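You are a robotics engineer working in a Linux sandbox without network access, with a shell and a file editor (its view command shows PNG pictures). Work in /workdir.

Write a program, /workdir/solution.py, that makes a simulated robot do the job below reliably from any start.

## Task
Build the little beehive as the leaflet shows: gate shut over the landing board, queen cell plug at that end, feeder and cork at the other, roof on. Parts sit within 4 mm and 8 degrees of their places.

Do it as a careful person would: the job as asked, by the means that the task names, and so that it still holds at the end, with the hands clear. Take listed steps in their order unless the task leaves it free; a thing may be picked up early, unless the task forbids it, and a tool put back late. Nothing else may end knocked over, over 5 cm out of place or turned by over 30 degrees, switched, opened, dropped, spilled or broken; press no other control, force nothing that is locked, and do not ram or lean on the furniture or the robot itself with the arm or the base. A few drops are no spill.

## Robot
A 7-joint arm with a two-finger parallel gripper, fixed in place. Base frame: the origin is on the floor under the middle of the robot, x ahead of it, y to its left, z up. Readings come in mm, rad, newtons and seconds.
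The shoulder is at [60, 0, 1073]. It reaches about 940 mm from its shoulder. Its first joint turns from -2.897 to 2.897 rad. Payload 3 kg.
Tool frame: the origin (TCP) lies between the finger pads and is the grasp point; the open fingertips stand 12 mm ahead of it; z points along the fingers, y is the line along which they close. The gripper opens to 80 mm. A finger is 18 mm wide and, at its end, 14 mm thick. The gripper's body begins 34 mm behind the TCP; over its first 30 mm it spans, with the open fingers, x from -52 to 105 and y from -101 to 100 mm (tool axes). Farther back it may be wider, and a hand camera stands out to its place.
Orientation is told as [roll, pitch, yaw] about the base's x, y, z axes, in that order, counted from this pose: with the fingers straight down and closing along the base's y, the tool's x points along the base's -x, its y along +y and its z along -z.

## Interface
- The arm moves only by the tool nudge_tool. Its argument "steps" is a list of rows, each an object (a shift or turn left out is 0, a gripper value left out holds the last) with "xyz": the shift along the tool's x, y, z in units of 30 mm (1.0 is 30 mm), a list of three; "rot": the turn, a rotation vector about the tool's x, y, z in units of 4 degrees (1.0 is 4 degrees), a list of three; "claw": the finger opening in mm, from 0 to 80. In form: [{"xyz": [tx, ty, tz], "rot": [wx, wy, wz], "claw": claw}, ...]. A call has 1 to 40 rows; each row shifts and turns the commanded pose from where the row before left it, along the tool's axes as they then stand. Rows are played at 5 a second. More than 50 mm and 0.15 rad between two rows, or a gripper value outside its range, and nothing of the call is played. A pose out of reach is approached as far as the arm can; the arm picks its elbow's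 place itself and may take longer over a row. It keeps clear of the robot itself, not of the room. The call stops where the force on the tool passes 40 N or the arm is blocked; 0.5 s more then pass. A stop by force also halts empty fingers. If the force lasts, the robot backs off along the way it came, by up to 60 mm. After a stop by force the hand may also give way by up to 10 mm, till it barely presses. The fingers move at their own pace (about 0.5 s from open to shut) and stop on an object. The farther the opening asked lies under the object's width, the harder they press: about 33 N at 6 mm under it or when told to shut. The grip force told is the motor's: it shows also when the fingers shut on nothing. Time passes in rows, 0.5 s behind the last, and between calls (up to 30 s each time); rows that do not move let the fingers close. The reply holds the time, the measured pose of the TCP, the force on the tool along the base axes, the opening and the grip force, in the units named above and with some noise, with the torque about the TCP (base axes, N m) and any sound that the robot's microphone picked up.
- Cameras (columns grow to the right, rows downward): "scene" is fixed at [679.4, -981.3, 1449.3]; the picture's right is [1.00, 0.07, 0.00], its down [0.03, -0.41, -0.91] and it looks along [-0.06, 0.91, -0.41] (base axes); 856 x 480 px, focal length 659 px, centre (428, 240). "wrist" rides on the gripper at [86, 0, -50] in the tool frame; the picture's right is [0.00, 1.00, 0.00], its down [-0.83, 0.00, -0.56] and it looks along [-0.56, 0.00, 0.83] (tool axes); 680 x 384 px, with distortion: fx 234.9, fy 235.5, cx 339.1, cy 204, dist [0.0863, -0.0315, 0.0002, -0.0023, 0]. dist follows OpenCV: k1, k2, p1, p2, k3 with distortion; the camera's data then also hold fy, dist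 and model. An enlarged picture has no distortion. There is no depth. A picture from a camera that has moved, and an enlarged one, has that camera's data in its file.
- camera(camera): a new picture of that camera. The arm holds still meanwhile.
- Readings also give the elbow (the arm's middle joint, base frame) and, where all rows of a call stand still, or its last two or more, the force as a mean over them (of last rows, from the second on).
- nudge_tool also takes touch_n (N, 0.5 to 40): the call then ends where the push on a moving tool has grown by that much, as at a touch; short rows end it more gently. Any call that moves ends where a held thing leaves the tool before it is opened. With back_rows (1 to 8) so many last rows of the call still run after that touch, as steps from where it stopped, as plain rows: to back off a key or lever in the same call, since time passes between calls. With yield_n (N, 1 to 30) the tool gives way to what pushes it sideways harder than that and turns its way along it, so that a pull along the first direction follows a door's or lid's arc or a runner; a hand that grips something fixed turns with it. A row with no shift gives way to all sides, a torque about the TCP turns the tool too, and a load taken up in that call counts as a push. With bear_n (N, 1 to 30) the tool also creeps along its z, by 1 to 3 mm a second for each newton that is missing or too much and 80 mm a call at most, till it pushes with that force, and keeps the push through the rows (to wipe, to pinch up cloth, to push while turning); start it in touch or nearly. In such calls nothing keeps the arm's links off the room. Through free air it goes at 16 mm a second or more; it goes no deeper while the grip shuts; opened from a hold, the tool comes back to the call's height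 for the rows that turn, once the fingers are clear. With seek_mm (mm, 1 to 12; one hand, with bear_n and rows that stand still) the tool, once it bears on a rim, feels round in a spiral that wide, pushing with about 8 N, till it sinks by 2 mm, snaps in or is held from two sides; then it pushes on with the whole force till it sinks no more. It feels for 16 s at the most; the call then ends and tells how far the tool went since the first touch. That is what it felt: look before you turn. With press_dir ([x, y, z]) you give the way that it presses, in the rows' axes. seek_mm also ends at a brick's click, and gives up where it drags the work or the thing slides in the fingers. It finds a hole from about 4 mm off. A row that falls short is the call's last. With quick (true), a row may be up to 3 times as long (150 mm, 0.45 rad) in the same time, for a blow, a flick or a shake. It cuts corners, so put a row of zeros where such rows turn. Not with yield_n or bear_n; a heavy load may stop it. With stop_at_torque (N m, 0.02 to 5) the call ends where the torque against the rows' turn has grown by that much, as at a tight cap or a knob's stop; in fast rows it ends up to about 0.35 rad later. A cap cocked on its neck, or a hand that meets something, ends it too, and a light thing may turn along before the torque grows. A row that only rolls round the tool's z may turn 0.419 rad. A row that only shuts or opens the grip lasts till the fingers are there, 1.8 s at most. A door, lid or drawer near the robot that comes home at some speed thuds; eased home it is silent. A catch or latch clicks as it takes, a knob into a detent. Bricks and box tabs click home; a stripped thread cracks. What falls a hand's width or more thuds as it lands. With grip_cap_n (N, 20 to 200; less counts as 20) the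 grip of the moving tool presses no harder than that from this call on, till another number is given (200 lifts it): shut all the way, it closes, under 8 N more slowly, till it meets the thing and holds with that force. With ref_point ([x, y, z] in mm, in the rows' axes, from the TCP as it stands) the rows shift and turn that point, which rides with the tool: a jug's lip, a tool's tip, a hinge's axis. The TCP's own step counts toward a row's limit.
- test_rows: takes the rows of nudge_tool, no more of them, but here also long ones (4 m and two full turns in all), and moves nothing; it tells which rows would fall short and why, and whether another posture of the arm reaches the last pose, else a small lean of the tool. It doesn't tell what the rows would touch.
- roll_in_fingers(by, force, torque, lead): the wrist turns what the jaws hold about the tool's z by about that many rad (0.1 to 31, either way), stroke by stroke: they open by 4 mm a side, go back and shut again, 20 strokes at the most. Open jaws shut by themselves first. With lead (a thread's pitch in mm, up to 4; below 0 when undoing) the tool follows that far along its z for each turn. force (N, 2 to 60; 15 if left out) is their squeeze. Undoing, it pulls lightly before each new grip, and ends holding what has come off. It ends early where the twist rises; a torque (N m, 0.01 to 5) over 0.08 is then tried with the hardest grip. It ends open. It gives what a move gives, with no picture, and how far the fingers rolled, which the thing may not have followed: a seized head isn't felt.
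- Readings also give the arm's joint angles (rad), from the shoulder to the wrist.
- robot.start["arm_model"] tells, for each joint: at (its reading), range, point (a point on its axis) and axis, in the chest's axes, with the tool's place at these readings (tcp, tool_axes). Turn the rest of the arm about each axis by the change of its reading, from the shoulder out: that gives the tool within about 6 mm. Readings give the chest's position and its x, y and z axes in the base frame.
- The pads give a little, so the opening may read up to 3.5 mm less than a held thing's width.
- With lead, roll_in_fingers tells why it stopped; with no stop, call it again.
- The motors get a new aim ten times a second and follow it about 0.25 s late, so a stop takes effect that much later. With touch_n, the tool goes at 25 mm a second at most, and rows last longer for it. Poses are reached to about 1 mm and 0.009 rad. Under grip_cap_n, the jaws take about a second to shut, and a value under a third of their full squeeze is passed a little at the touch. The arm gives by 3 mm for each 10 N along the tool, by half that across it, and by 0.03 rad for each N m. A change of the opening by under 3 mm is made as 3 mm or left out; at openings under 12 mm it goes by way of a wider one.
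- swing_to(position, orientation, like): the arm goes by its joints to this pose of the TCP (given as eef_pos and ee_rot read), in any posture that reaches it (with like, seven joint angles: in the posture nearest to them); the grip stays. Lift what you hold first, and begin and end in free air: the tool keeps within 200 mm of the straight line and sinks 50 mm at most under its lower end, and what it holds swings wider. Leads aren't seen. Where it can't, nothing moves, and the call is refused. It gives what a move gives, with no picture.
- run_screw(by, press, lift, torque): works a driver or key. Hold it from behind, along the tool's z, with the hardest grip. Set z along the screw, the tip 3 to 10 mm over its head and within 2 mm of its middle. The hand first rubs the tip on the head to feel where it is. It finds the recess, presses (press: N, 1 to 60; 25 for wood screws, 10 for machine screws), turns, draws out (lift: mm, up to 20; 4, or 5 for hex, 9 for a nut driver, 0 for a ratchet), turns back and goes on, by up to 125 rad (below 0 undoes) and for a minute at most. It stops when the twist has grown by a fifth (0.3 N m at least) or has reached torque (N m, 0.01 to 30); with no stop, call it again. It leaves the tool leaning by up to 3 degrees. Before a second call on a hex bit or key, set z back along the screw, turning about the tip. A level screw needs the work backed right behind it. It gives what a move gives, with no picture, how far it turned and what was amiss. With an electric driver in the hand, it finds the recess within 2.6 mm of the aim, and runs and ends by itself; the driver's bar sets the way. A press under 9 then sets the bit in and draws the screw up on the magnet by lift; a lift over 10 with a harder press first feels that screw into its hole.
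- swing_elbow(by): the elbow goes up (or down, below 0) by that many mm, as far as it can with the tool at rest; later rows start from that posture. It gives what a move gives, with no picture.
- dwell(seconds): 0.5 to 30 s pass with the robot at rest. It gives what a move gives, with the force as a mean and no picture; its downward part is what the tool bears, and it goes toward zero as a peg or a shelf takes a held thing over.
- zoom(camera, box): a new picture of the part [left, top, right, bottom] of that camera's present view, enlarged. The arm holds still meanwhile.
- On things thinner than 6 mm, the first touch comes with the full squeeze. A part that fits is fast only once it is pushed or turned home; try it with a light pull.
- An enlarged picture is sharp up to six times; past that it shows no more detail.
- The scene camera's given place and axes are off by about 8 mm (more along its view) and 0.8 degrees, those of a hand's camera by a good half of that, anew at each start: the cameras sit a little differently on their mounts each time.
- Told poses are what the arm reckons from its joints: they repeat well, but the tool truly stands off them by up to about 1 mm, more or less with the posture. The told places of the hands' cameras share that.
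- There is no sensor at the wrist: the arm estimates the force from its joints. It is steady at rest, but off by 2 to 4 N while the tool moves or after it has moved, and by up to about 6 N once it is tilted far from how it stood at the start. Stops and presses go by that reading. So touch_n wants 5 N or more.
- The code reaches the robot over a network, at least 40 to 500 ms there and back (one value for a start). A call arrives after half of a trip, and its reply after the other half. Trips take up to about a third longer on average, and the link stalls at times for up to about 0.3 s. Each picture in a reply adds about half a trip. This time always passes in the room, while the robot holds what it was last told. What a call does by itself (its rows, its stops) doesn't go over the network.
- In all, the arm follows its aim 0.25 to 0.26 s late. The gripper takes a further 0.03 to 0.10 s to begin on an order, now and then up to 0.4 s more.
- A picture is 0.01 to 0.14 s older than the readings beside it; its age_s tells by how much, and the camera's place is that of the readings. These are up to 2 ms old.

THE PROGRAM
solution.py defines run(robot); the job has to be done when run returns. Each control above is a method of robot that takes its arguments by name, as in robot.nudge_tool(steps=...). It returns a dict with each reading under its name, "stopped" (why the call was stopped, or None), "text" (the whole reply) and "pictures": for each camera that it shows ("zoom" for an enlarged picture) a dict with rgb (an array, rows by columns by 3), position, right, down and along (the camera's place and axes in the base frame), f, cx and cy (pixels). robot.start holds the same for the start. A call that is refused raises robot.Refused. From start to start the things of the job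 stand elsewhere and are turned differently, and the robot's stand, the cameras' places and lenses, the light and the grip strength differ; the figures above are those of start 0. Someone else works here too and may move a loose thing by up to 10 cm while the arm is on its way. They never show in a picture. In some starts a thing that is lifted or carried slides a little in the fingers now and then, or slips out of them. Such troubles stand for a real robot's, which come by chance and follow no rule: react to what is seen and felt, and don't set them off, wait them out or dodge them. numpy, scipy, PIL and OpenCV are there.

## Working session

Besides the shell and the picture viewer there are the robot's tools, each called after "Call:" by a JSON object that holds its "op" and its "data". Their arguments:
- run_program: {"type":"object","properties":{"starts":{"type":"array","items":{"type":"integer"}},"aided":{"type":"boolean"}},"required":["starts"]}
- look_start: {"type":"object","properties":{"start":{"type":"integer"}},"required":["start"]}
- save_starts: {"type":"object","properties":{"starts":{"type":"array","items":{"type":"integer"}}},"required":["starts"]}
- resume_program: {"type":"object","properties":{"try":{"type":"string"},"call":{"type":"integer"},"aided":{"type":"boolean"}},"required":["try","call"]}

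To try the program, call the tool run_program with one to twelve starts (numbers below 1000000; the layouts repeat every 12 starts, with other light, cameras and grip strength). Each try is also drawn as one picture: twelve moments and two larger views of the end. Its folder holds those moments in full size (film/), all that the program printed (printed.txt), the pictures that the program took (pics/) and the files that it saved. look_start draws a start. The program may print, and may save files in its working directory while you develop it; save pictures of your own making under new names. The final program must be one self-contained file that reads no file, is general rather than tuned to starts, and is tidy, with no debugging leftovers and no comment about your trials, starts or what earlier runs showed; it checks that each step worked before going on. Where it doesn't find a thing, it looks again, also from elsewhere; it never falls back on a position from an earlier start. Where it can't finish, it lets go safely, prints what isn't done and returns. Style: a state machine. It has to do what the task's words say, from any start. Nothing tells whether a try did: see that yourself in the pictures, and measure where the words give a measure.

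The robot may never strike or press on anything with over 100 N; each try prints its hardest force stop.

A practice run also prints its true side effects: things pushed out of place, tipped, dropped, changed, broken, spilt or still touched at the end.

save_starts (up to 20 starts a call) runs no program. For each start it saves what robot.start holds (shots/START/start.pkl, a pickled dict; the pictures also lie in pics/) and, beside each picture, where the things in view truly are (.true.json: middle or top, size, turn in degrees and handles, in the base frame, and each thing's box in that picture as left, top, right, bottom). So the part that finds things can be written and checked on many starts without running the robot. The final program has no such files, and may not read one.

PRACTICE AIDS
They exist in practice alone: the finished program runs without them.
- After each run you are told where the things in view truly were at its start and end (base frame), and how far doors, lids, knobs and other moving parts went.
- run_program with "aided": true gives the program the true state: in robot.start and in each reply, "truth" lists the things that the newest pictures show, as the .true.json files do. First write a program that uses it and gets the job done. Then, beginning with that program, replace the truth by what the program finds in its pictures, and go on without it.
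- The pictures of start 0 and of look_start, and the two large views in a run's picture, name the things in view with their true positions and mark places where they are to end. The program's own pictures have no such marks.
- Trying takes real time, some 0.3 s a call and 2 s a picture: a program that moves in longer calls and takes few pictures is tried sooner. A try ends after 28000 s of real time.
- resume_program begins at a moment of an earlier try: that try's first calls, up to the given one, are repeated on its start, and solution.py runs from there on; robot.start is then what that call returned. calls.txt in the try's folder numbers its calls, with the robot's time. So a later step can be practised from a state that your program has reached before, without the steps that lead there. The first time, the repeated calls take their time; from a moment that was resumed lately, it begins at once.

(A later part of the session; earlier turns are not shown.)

Call:
{"op": "run_program", "data": {"starts": [211,212,213,214,215,216,217,218,219,220,221,222]}}

```text
start 211: the program ran to its end; ended at 1397 s after 724 calls; force stops 1, the hardest at 40 N; side effects: none; picture: runs/051_start211/film.png
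truly, at the start (base frame, mm): hive floor middle [576.0, 298.0, 816.0], turned -61.0 degrees; notched side wall middle [421.0, 407.0, 790.0], turned -45.0 degrees; notched side wall middle [470.0, 456.0, 790.0], turned -45.0 degrees; blue end wall middle [520.0, 506.0, 804.0], turned -45.0 degrees; entrance wall middle [357.0, 343.0, 804.0], turned -45.0 degrees; wax frame middle [247.0, 481.0, 782.0], turned -45.0 degrees; wax frame middle [293.0, 527.0, 782.0], turned -45.0 degrees; wax frame middle [339.0, 573.0, 782.0], turned -45.0 degrees; red feeder middle [420.0, 707.0, 782.0], turned -109.0 degrees; entrance gate middle [433.0, 188.0, 745.0], turned -115.0 degrees; cover board middle [708.0, 199.0, 748.0], turned 47.0 degrees; cover board middle [754.0, 49.0, 748.0], turned -58.0 degrees; queen cell plug middle [560.0, 97.0, 750.0], turned -119.0 degrees; cork stopper middle [732.0, -32.0, 773.0], turned -45.0 degrees; hive roof middle [907.0, 164.0, 766.0], turned 156.0 degrees
truly, at the end (base frame, mm): hive floor middle [575.0, 296.0, 816.0], turned -61.0 degrees; notched side wall middle [620.0, 246.0, 814.0], turned 29.0 degrees; cover board middle [614.0, 318.0, 864.0], turned 119.0 degrees; cover board middle [563.0, 288.0, 864.0], turned -61.0 degrees; hive roof middle [589.0, 303.0, 897.0], turned 119.0 degrees; leaflet middle [763.0, 546.0, 873.0], turned -31.0 degrees
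Setback: the arm did not arrive (stopped in row 8: the held thing left the tool; the commanded pose is now the measured one)
Setback: the feeder slipped out of the fingers
The hive is built.

start 212: the program ran to its end; ended at 1700 s after 864 calls; force stops 0; side effects: none; picture: runs/051_start212/film.png
truly, at the start (base frame, mm): hive floor middle [663.0, 384.0, 816.0], turned -134.0 degrees; notched side wall middle [421.0, 407.0, 790.0], turned -45.0 degrees; notched side wall middle [470.0, 456.0, 790.0], turned -45.0 degrees; blue end wall middle [520.0, 506.0, 804.0], turned -45.0 degrees; entrance wall middle [357.0, 343.0, 804.0], turned -45.0 degrees; wax frame middle [247.0, 481.0, 782.0], turned -45.0 degrees; wax frame middle [293.0, 527.0, 782.0], turned -45.0 degrees; wax frame middle [339.0, 573.0, 782.0], turned -45.0 degrees; red feeder middle [419.0, 663.0, 782.0], turned 125.0 degrees; entrance gate middle [513.0, 227.0, 745.0], turned -40.0 degrees; cover board middle [706.0, 157.0, 748.0], turned 47.0 degrees; cover board middle [774.0, 11.0, 748.0], turned -49.0 degrees; queen cell plug middle [591.0, 157.0, 750.0], turned -166.0 degrees; cork stopper middle [732.0, -32.0, 773.0], turned -45.0 degrees; hive roof middle [928.0, 114.0, 766.0], turned -55.0 degrees
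truly, at the end (base frame, mm): hive floor middle [662.0, 384.0, 816.0], turned -134.0 degrees; notched side wall middle [626.0, 327.0, 814.0], turned -44.0 degrees; blue end wall middle [725.0, 322.0, 828.0], turned -134.0 degrees; cover board middle [693.0, 353.0, 864.0], turned 45.0 degrees; cover board middle [651.0, 394.0, 864.0], turned -134.0 degrees; hive roof middle [672.0, 373.0, 897.0], turned 46.0 degrees; leaflet middle [856.0, 538.0, 873.0], turned -45.0 degrees
Setback: the arm did not arrive (stopped in row 4: the held thing left the tool; the commanded pose is now the measured one)
Setback: the first side wall slipped out of the fingers
Setback: the arm did not arrive (stopped in row 4: the held thing left the tool; the commanded pose is now the measured one)
Setback: the second side wall slipped out of the fingers
Setback: the arm did not arrive (stopped in row 5: the held thing left the tool; the commanded pose is now the measured one)
Setback: the gate slipped out of the fingers
Setback: the fingers missed the first cover
Setback: the arm did not arrive (stopped in row 4: the held thing left the tool; the commanded pose is now the measured one)
Setback: the first cover slipped out of the fingers
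Setback: the arm did not arrive (stopped in row 10: the held thing left the tool; the commanded pose is now the measured one)
Setback: the queen cell plug slipped out of the fingers
The hive is built.

start 213: the program ran to its end; ended at 1130 s after 662 calls; force stops 0; side effects: none; picture: runs/051_start213/film.png
truly, at the start (base frame, mm): hive floor middle [586.0, -35.0, 816.0], turned -89.0 degrees; notched side wall middle [585.0, 140.0, 790.0], turned -90.0 degrees; notched side wall middle [655.0, 140.0, 790.0], turned -90.0 degrees; blue end wall middle [725.0, 140.0, 804.0], turned -90.0 degrees; entrance wall middle [495.0, 140.0, 804.0], turned -90.0 degrees; wax frame middle [515.0, 315.0, 782.0], turned -90.0 degrees; wax frame middle [580.0, 315.0, 782.0], turned -90.0 degrees; wax frame middle [645.0, 315.0, 782.0], turned -90.0 degrees; red feeder middle [878.0, 373.0, 782.0], turned -34.0 degrees; entrance gate middle [561.0, -196.0, 745.0], turned 130.0 degrees; cover board middle [665.0, -212.0, 748.0], turned 24.0 degrees; cover board middle [575.0, -397.0, 748.0], turned -95.0 degrees; queen cell plug middle [523.0, -280.0, 750.0], turned 121.0 degrees; cork stopper middle [495.0, -390.0, 773.0], turned -90.0 degrees; hive roof middle [759.0, -495.0, 766.0], turned 45.0 degrees
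truly, at the end (base frame, mm): hive floor middle [674.0, -51.0, 816.0], turned -90.0 degrees; notched side wall middle [688.0, -116.0, 814.0], turned 180.0 degrees; entrance wall middle [611.0, -50.0, 828.0], turned -90.0 degrees; entrance gate middle [598.0, -51.0, 809.0], turned -90.0 degrees; cover board middle [659.0, -52.0, 864.0], turned 90.0 degrees; cover board middle [717.0, -50.0, 864.0], turned -90.0 degrees; hive roof middle [688.0, -52.0, 897.0], turned 90.0 degrees; leaflet middle [952.0, 63.0, 873.0], turned -80.0 degrees
Setback: the hive is not where it was
The hive is built.

start 214: the program ran to its end; ended at 1066 s after 597 calls; force stops 0; side effects: none; picture: runs/051_start214/film.png
truly, at the start (base frame, mm): hive floor middle [618.0, 310.0, 816.0], turned -44.0 degrees; notched side wall middle [456.0, 442.0, 790.0], turned -45.0 degrees; notched side wall middle [506.0, 491.0, 790.0], turned -45.0 degrees; blue end wall middle [555.0, 541.0, 804.0], turned -45.0 degrees; entrance wall middle [392.0, 378.0, 804.0], turned -45.0 degrees; wax frame middle [283.0, 516.0, 782.0], turned -45.0 degrees; wax frame middle [329.0, 562.0, 782.0], turned -45.0 degrees; wax frame middle [375.0, 608.0, 782.0], turned -45.0 degrees; red feeder middle [543.0, 712.0, 782.0], turned -143.0 degrees; entrance gate middle [511.0, 184.0, 745.0], turned -64.0 degrees; cover board middle [765.0, 247.0, 748.0], turned 48.0 degrees; cover board middle [799.0, 79.0, 748.0], turned -45.0 degrees; queen cell plug middle [645.0, 98.0, 750.0], turned 123.0 degrees; cork stopper middle [767.0, 4.0, 773.0], turned -45.0 degrees; hive roof middle [922.0, 180.0, 766.0], turned 47.0 degrees
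truly, at the end (base frame, mm): hive floor middle [617.0, 308.0, 816.0], turned -44.0 degrees; notched side wall middle [674.0, 272.0, 814.0], turned -134.0 degrees; entrance wall middle [572.0, 263.0, 828.0], turned -44.0 degrees; entrance gate middle [564.0, 254.0, 809.0], turned -44.0 degrees; cover board middle [648.0, 339.0, 864.0], turned 136.0 degrees; cover board middle [606.0, 297.0, 864.0], turned -44.0 degrees; hive roof middle [626.0, 318.0, 897.0], turned 136.0 degrees; leaflet middle [884.0, 548.0, 873.0], turned -48.0 degrees
The hive is built.

start 215: the program ran to its end; ended at 868 s after 583 calls; force stops 0; side effects: none; picture: runs/051_start215/film.png
truly, at the start (base frame, mm): hive floor middle [491.0, 423.0, 816.0], turned 128.0 degrees; notched side wall middle [350.0, 548.0, 790.0], turned -45.0 degrees; notched side wall middle [400.0, 598.0, 790.0], turned -45.0 degrees; blue end wall middle [449.0, 647.0, 804.0], turned -45.0 degrees; entrance wall middle [286.0, 484.0, 804.0], turned -45.0 degrees; wax frame middle [177.0, 622.0, 782.0], turned -45.0 degrees; wax frame middle [223.0, 668.0, 782.0], turned -45.0 degrees; wax frame middle [269.0, 714.0, 782.0], turned -45.0 degrees; red feeder middle [398.0, 769.0, 782.0], turned 137.0 degrees; entrance gate middle [576.0, 292.0, 745.0], turned 117.0 degrees; cover board middle [696.0, 382.0, 748.0], turned 48.0 degrees; cover board middle [723.0, 175.0, 748.0], turned -45.0 degrees; queen cell plug middle [578.0, 191.0, 750.0], turned -31.0 degrees; cork stopper middle [661.0, 110.0, 773.0], turned -45.0 degrees; hive roof middle [913.0, 274.0, 766.0], turned 87.0 degrees
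truly, at the end (base frame, mm): hive floor middle [493.0, 425.0, 816.0], turned 129.0 degrees; notched side wall middle [523.0, 364.0, 814.0], turned -141.0 degrees; blue end wall middle [424.0, 369.0, 828.0], turned -51.0 degrees; cover board middle [459.0, 397.0, 864.0], turned 128.0 degrees; cover board middle [505.0, 434.0, 864.0], turned -51.0 degrees; hive roof middle [482.0, 416.0, 897.0], turned 129.0 degrees
The hive is built.

start 216: the program ran to its end; ended at 960 s after 582 calls; force stops 0; side effects: none; picture: runs/051_start216/film.png
truly, at the start (base frame, mm): hive floor middle [561.0, 330.0, 816.0], turned 138.0 degrees; notched side wall middle [385.0, 442.0, 790.0], turned -45.0 degrees; notched side wall middle [435.0, 491.0, 790.0], turned -45.0 degrees; blue end wall middle [484.0, 541.0, 804.0], turned -45.0 degrees; entrance wall middle [322.0, 378.0, 804.0], turned -45.0 degrees; wax frame middle [212.0, 516.0, 782.0], turned -45.0 degrees; wax frame middle [258.0, 562.0, 782.0], turned -45.0 degrees; wax frame middle [304.0, 608.0, 782.0], turned -45.0 degrees; red feeder middle [578.0, 576.0, 782.0], turned 152.0 degrees; entrance gate middle [546.0, 170.0, 758.0], turned 125.0 degrees; cover board middle [752.0, 325.0, 748.0], turned 49.0 degrees; cover board middle [733.0, 103.0, 748.0], turned -43.0 degrees; queen cell plug middle [624.0, 75.0, 750.0], turned 152.0 degrees; cork stopper middle [697.0, 4.0, 773.0], turned -45.0 degrees; hive roof middle [891.0, 187.0, 766.0], turned -114.0 degrees
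truly, at the end (base frame, mm): hive floor middle [564.0, 333.0, 816.0], turned 138.0 degrees; notched side wall middle [603.0, 278.0, 814.0], turned -132.0 degrees; blue end wall middle [504.0, 266.0, 828.0], turned -42.0 degrees; cover board middle [535.0, 300.0, 864.0], turned 139.0 degrees; cover board middle [574.0, 344.0, 864.0], turned -42.0 degrees; hive roof middle [553.0, 322.0, 897.0], turned -41.0 degrees; leaflet middle [789.0, 600.0, 873.0], turned -50.0 degrees
The hive is built.

start 217: the program ran to its end; ended at 1059 s after 549 calls; force stops 0; side effects: none; picture: runs/051_start217/film.png
truly, at the start (base frame, mm): hive floor middle [546.0, 502.0, 816.0], turned 133.0 degrees; notched side wall middle [315.0, 513.0, 790.0], turned -45.0 degrees; notched side wall middle [364.0, 562.0, 790.0], turned -45.0 degrees; blue end wall middle [414.0, 612.0, 804.0], turned -45.0 degrees; entrance wall middle [251.0, 449.0, 804.0], turned -45.0 degrees; wax frame middle [141.0, 587.0, 782.0], turned -45.0 degrees; wax frame middle [187.0, 633.0, 782.0], turned -45.0 degrees; wax frame middle [233.0, 679.0, 782.0], turned -45.0 degrees; red feeder middle [361.0, 796.0, 782.0], turned 46.0 degrees; entrance gate middle [422.0, 303.0, 745.0], turned 102.0 degrees; cover board middle [604.0, 321.0, 748.0], turned 12.0 degrees; cover board middle [713.0, 121.0, 748.0], turned -25.0 degrees; queen cell plug middle [504.0, 255.0, 750.0], turned -117.0 degrees; cork stopper middle [626.0, 74.0, 773.0], turned -45.0 degrees; hive roof middle [890.0, 319.0, 766.0], turned -120.0 degrees
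truly, at the end (base frame, mm): hive floor middle [549.0, 504.0, 816.0], turned 134.0 degrees; notched side wall middle [584.0, 446.0, 814.0], turned 44.0 degrees; blue end wall middle [485.0, 442.0, 828.0], turned -46.0 degrees; cover board middle [560.0, 515.0, 864.0], turned 134.0 degrees; cover board middle [518.0, 473.0, 864.0], turned 133.0 degrees; hive roof middle [538.0, 493.0, 897.0], turned -46.0 degrees; leaflet middle [716.0, 677.0, 873.0], turned -41.0 degrees
The hive is built.

start 218: the program ran to its end; ended at 1103 s after 644 calls; force stops 0; side effects: none; picture: runs/051_start218/film.png
truly, at the start (base frame, mm): hive floor middle [491.0, 392.0, 816.0], turned 125.0 degrees; notched side wall middle [315.0, 513.0, 790.0], turned -45.0 degrees; notched side wall middle [364.0, 562.0, 790.0], turned -45.0 degrees; blue end wall middle [414.0, 612.0, 804.0], turned -45.0 degrees; entrance wall middle [251.0, 449.0, 804.0], turned -45.0 degrees; wax frame middle [141.0, 587.0, 782.0], turned -45.0 degrees; wax frame middle [187.0, 633.0, 782.0], turned -45.0 degrees; wax frame middle [233.0, 679.0, 782.0], turned -45.0 degrees; red feeder middle [367.0, 839.0, 782.0], turned 175.0 degrees; entrance gate middle [410.0, 208.0, 745.0], turned -123.0 degrees; cover board middle [629.0, 274.0, 748.0], turned -144.0 degrees; cover board middle [680.0, 106.0, 748.0], turned 138.0 degrees; queen cell plug middle [497.0, 175.0, 750.0], turned 105.0 degrees; cork stopper middle [626.0, 74.0, 773.0], turned -45.0 degrees; hive roof middle [836.0, 241.0, 766.0], turned 42.0 degrees
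truly, at the end (base frame, mm): hive floor middle [494.0, 394.0, 816.0], turned 125.0 degrees; notched side wall middle [520.0, 332.0, 814.0], turned -145.0 degrees; blue end wall middle [421.0, 342.0, 828.0], turned -55.0 degrees; cover board middle [459.0, 370.0, 864.0], turned -55.0 degrees; cover board middle [507.0, 403.0, 864.0], turned 125.0 degrees; hive roof middle [483.0, 386.0, 897.0], turned 125.0 degrees; leaflet middle [631.0, 637.0, 873.0], turned -55.0 degrees
The hive is built.

start 219: the program ran to its end; ended at 1044 s after 565 calls; force stops 0; side effects: none; picture: runs/051_start219/film.png
truly, at the start (base frame, mm): hive floor middle [593.0, 309.0, 816.0], turned -43.0 degrees; notched side wall middle [421.0, 407.0, 790.0], turned -45.0 degrees; notched side wall middle [470.0, 456.0, 790.0], turned -45.0 degrees; blue end wall middle [520.0, 506.0, 804.0], turned -45.0 degrees; entrance wall middle [357.0, 343.0, 804.0], turned -45.0 degrees; wax frame middle [247.0, 481.0, 782.0], turned -45.0 degrees; wax frame middle [293.0, 527.0, 782.0], turned -45.0 degrees; wax frame middle [339.0, 573.0, 782.0], turned -45.0 degrees; red feeder middle [521.0, 683.0, 782.0], turned -63.0 degrees; entrance gate middle [676.0, 123.0, 745.0], turned 54.0 degrees; cover board middle [780.0, 259.0, 748.0], turned 47.0 degrees; cover board middle [817.0, 43.0, 748.0], turned -52.0 degrees; queen cell plug middle [534.0, 156.0, 750.0], turned 77.0 degrees; cork stopper middle [732.0, -32.0, 773.0], turned -45.0 degrees; hive roof middle [917.0, 177.0, 766.0], turned -54.0 degrees
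truly, at the end (base frame, mm): hive floor middle [593.0, 307.0, 816.0], turned -43.0 degrees; notched side wall middle [652.0, 273.0, 814.0], turned -133.0 degrees; entrance wall middle [550.0, 261.0, 828.0], turned -43.0 degrees; entrance gate middle [542.0, 253.0, 809.0], turned -43.0 degrees; cover board middle [623.0, 339.0, 864.0], turned 138.0 degrees; cover board middle [583.0, 296.0, 864.0], turned -43.0 degrees; hive roof middle [605.0, 318.0, 897.0], turned -43.0 degrees; leaflet middle [817.0, 549.0, 873.0], turned -43.0 degrees
The hive is built.

start 220: the program ran to its end; ended at 996 s after 590 calls; force stops 0; side effects: none; picture: runs/051_start220/film.png
truly, at the start (base frame, mm): hive floor middle [522.0, 311.0, 816.0], turned -43.0 degrees; notched side wall middle [385.0, 442.0, 790.0], turned -45.0 degrees; notched side wall middle [435.0, 491.0, 790.0], turned -45.0 degrees; blue end wall middle [484.0, 541.0, 804.0], turned -45.0 degrees; entrance wall middle [322.0, 378.0, 804.0], turned -45.0 degrees; wax frame middle [212.0, 516.0, 782.0], turned -45.0 degrees; wax frame middle [258.0, 562.0, 782.0], turned -45.0 degrees; wax frame middle [304.0, 608.0, 782.0], turned -45.0 degrees; red feeder middle [389.0, 726.0, 782.0], turned 120.0 degrees; entrance gate middle [552.0, 142.0, 785.0], turned -45.0 degrees; cover board middle [693.0, 244.0, 748.0], turned 40.0 degrees; cover board middle [758.0, 42.0, 748.0], turned -37.0 degrees; queen cell plug middle [578.0, 189.0, 750.0], turned -175.0 degrees; cork stopper middle [697.0, 4.0, 773.0], turned -45.0 degrees; hive roof middle [924.0, 161.0, 766.0], turned -60.0 degrees
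truly, at the end (base frame, mm): hive floor middle [522.0, 312.0, 816.0], turned -43.0 degrees; notched side wall middle [581.0, 278.0, 814.0], turned -133.0 degrees; entrance wall middle [480.0, 265.0, 828.0], turned -43.0 degrees; entrance gate middle [471.0, 256.0, 809.0], turned -43.0 degrees; cover board middle [513.0, 300.0, 864.0], turned 137.0 degrees; cover board middle [553.0, 344.0, 864.0], turned -43.0 degrees; hive roof middle [533.0, 323.0, 897.0], turned -43.0 degrees; leaflet middle [766.0, 556.0, 873.0], turned -55.0 degrees
The hive is built.

start 221: the program ran to its end; ended at 1126 s after 583 calls; force stops 0; side effects: none; picture: runs/051_start221/film.png
truly, at the start (base frame, mm): hive floor middle [471.0, 363.0, 816.0], turned -46.0 degrees; notched side wall middle [350.0, 477.0, 790.0], turned -45.0 degrees; notched side wall middle [400.0, 527.0, 790.0], turned -45.0 degrees; blue end wall middle [449.0, 576.0, 804.0], turned -45.0 degrees; entrance wall middle [286.0, 414.0, 804.0], turned -45.0 degrees; wax frame middle [177.0, 552.0, 782.0], turned -45.0 degrees; wax frame middle [223.0, 598.0, 782.0], turned -45.0 degrees; wax frame middle [269.0, 643.0, 782.0], turned -45.0 degrees; red feeder middle [381.0, 735.0, 782.0], turned -171.0 degrees; entrance gate middle [589.0, 206.0, 745.0], turned 115.0 degrees; cover board middle [630.0, 315.0, 748.0], turned 58.0 degrees; cover board middle [688.0, 156.0, 748.0], turned -45.0 degrees; queen cell plug middle [575.0, 85.0, 750.0], turned -136.0 degrees; cork stopper middle [661.0, 39.0, 773.0], turned -45.0 degrees; hive roof middle [905.0, 221.0, 766.0], turned 21.0 degrees
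truly, at the end (base frame, mm): hive floor middle [472.0, 362.0, 816.0], turned -46.0 degrees; notched side wall middle [528.0, 325.0, 814.0], turned -136.0 degrees; entrance wall middle [427.0, 318.0, 828.0], turned -46.0 degrees; entrance gate middle [418.0, 310.0, 809.0], turned -45.0 degrees; cover board middle [503.0, 394.0, 864.0], turned 134.0 degrees; cover board middle [461.0, 352.0, 864.0], turned -46.0 degrees; hive roof middle [482.0, 372.0, 897.0], turned 134.0 degrees; leaflet middle [678.0, 597.0, 873.0], turned -43.0 degrees
The hive is built.

start 222: the program ran to its end; ended at 1048 s after 569 calls; force stops 0; side effects: none; picture: runs/051_start222/film.png
truly, at the start (base frame, mm): hive floor middle [538.0, 376.0, 816.0], turned -39.0 degrees; notched side wall middle [385.0, 513.0, 790.0], turned -45.0 degrees; notched side wall middle [435.0, 562.0, 790.0], turned -45.0 degrees; blue end wall middle [484.0, 612.0, 804.0], turned -45.0 degrees; entrance wall middle [322.0, 449.0, 804.0], turned -45.0 degrees; wax frame middle [212.0, 587.0, 782.0], turned -45.0 degrees; wax frame middle [258.0, 633.0, 782.0], turned -45.0 degrees; wax frame middle [304.0, 679.0, 782.0], turned -45.0 degrees; red feeder middle [400.0, 771.0, 782.0], turned -179.0 degrees; entrance gate middle [449.0, 237.0, 745.0], turned 88.0 degrees; cover board middle [674.0, 297.0, 748.0], turned 48.0 degrees; cover board middle [762.0, 104.0, 748.0], turned -45.0 degrees; queen cell plug middle [609.0, 148.0, 750.0], turned -95.0 degrees; cork stopper middle [697.0, 74.0, 773.0], turned -45.0 degrees; hive roof middle [851.0, 246.0, 766.0], turned 45.0 degrees
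truly, at the end (base frame, mm): hive floor middle [537.0, 377.0, 816.0], turned -39.0 degrees; notched side wall middle [597.0, 347.0, 814.0], turned -129.0 degrees; entrance wall middle [497.0, 328.0, 828.0], turned -39.0 degrees; entrance gate middle [489.0, 318.0, 809.0], turned -39.0 degrees; cover board middle [564.0, 412.0, 864.0], turned 141.0 degrees; cover board middle [527.0, 366.0, 864.0], turned 141.0 degrees; hive roof middle [547.0, 387.0, 897.0], turned 141.0 degrees
The hive is built.
```

```bash
cd /workdir; cat dev/inner.py; cat dev/aimed.py
```

```text
# python3 dev/inner.py RUN "x,y,yaw" ... : for each try, the check pictures of the feeder and of the cork
import sys,glob,json,numpy as np,cv2
from PIL import Image
run=sys.argv[1]; dirs=sorted(glob.glob('/workdir/runs/%s_*'%run)); tiles=[[],[]]
for d,spec in zip(dirs,sys.argv[2:]):
    x,y,yaw=map(float,spec.split(','));c,s=np.cos(np.radians(yaw)),np.sin(np.radians(yaw))
    at=lambda v,z:np.array([x-s*(v+15),y+c*(v+15),740+z])
    cams=[(f,json.load(open(f))) for f in sorted(glob.glob(d+'/pics/*_zoom.json'))]
    def aimed(p,lo,hi):
        out=[]
        for f,j in cams:
            R=np.array([j['right'],j['down'],j['along']]);q=R@(p-j['position']);w,h=Image.open(f[:-4]+'png').size
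            if lo<q[2]<hi and np.hypot(q[0],q[1])<14: out.append((f,np.hypot(q[0],q[1])))
        return out
    def kind(f,p):
        j=json.load(open(f));R=np.array([j['right'],j['down'],j['along']]);q=R@(p-j['position']);u=q[:2]/q[2]*j['f']+(j['cx'],j['cy'])
        im=np.array(Image.open(f[:-4]+'png').convert('RGB'));r=int(j['f']*85/q[2])
        return cv2.resize(cv2.getRectSubPix(im,(2*r,2*r),(float(u[0]),float(u[1]))),(250,250),interpolation=cv2.INTER_AREA)
    last=lambda L,n:[f for f,_ in L if int(f.split('/')[-1][:3])<n]
    cork=aimed(at(29.3,134),170,330); n=max(int(f.split('/')[-1][:3]) for f,_ in cork)
    cork=[f for f,e in cork if e<9][-1:] or [cork[-1][0]]
    feeder=aimed(at(45,80),220,360); feeder=[f for f,e in feeder if e<9][-1:] or [feeder[-1][0]]
    for k,(f,p) in enumerate(((feeder[0],at(0,115)),(cork[0],at(0,135)))):
        t=kind(f,p);cv2.putText(t,d[-3:]+' '+f.split('/')[-1][:3],(3,14),0,.5,(255,255,255),2);tiles[k].append(t)
for k in (0,1):
    T=tiles[k]+[np.zeros((250,250,3),'u1')]*(-len(tiles[k])%6)
    tiles[k]=np.vstack([np.hstack(T[i:i+6]) for i in range(0,len(T),6)])
Image.fromarray(np.vstack(tiles)).save('/tmp/m.png')
# python3 dev/aimed.py "RUNDIR,x,y,yaw,v,z,lo,hi,before" ... : last picture before that number centred on the hive point (0,v,z)
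import sys,glob,json,numpy as np,cv2
from PIL import Image
T=[]
for spec in sys.argv[1:]:
    d,*n=spec.split(',');x,y,yaw,v,z,lo,hi,before=map(float,n);c,s=np.cos(np.radians(yaw)),np.sin(np.radians(yaw))
    p=np.array([x-s*(v+15),y+c*(v+15),740+z]);best=None
    for f in sorted(glob.glob('/workdir/runs/%s/pics/*_zoom.json'%d)):
        j=json.load(open(f));q=np.array([j['right'],j['down'],j['along']])@(p-j['position'])
        if int(f.split('/')[-1][:3])<before and lo<q[2]<hi and np.hypot(*q[:2])<12: best=f
    im=np.array(Image.open(best[:-4]+'png').convert('RGB'));im=cv2.resize(im,(480,int(480*im.shape[0]/im.shape[1])),interpolation=cv2.INTER_AREA)
    cv2.putText(im,d[-3:]+' '+best.split('/')[-1][:3],(3,14),0,.5,(255,255,255),2);T.append(im)
T+=[T[0]*0]*(-len(T)%2);Image.fromarray(np.vstack([np.hstack(T[i:i+2]) for i in range(0,len(T),2)])).save('/tmp/m.png')
```

```bash
cd /workdir; python3 dev/inner.py 051 575,296,-61 662,384,-134 674,-51,-90 617,308,-44 493,425,129 564,333,138 549,504,134 494,394,125 593,307,-43 522,312,-43 472,362,-46 537,377,-39
```

```text
(no output)
```

View /tmp/m.png

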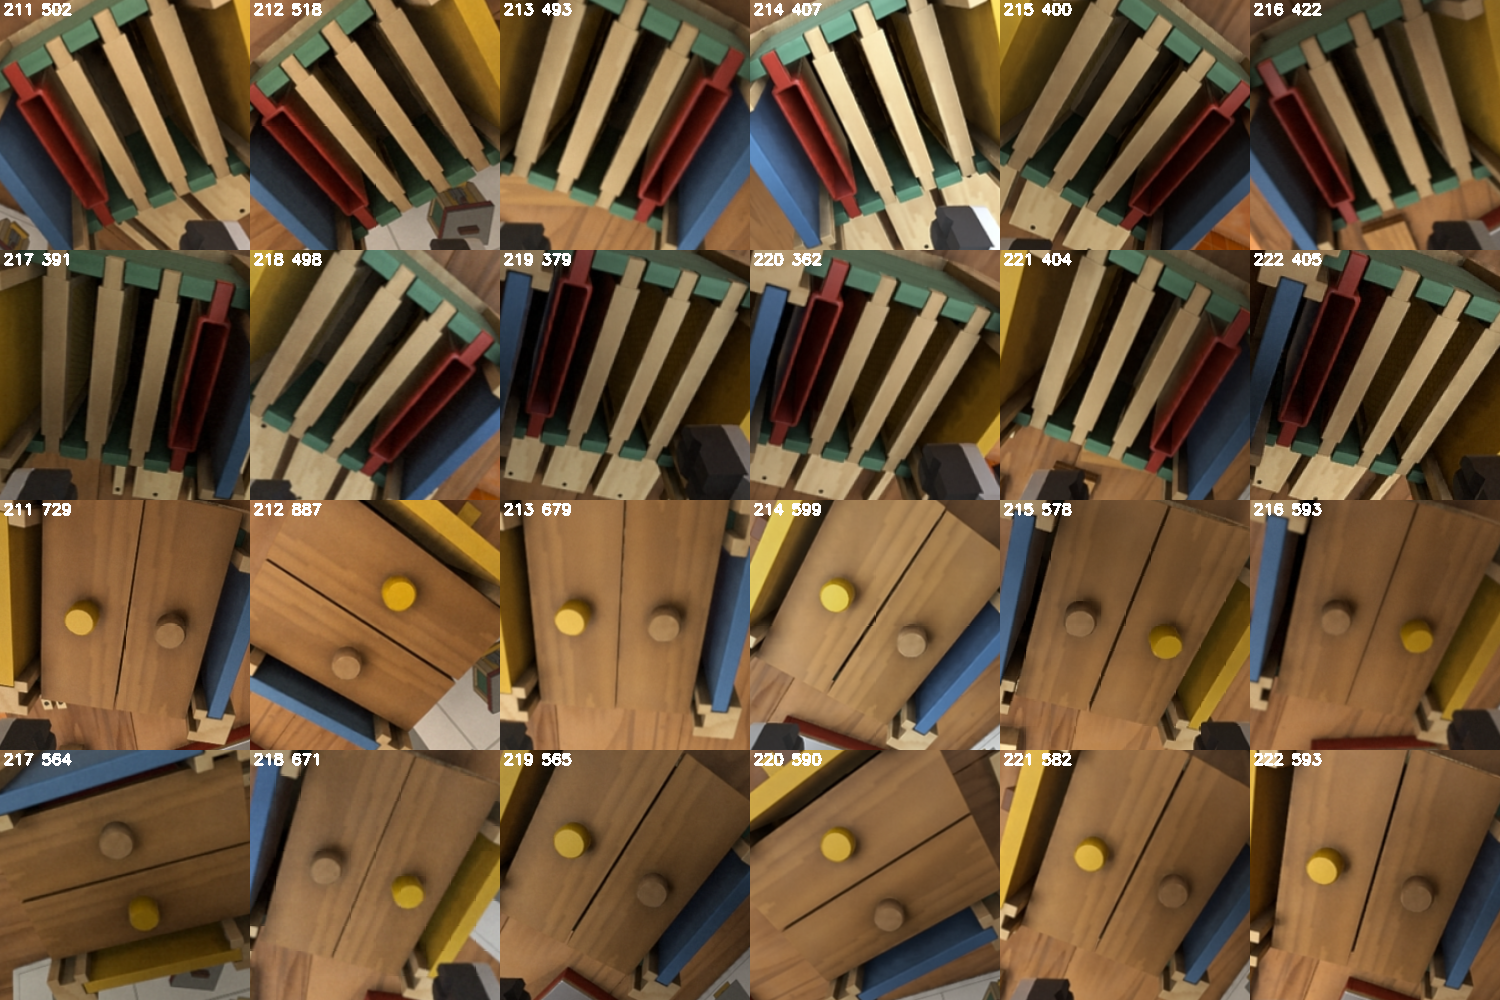

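```bash
cd /workdir; python3 dev/aimed.py 051_start211,575,296,-61,-90,69,200,400,480 051_start212,662,384,-134,-90,69,200,400,480 051_start215,493,425,129,-90,69,200,400,380 051_start216,564,333,138,-90,69,200,400,380 051_start217,549,504,134,-90,69,200,400,380 051_start218,494,394,125,-90,69,200,400,380
```

```text
(no output)
```

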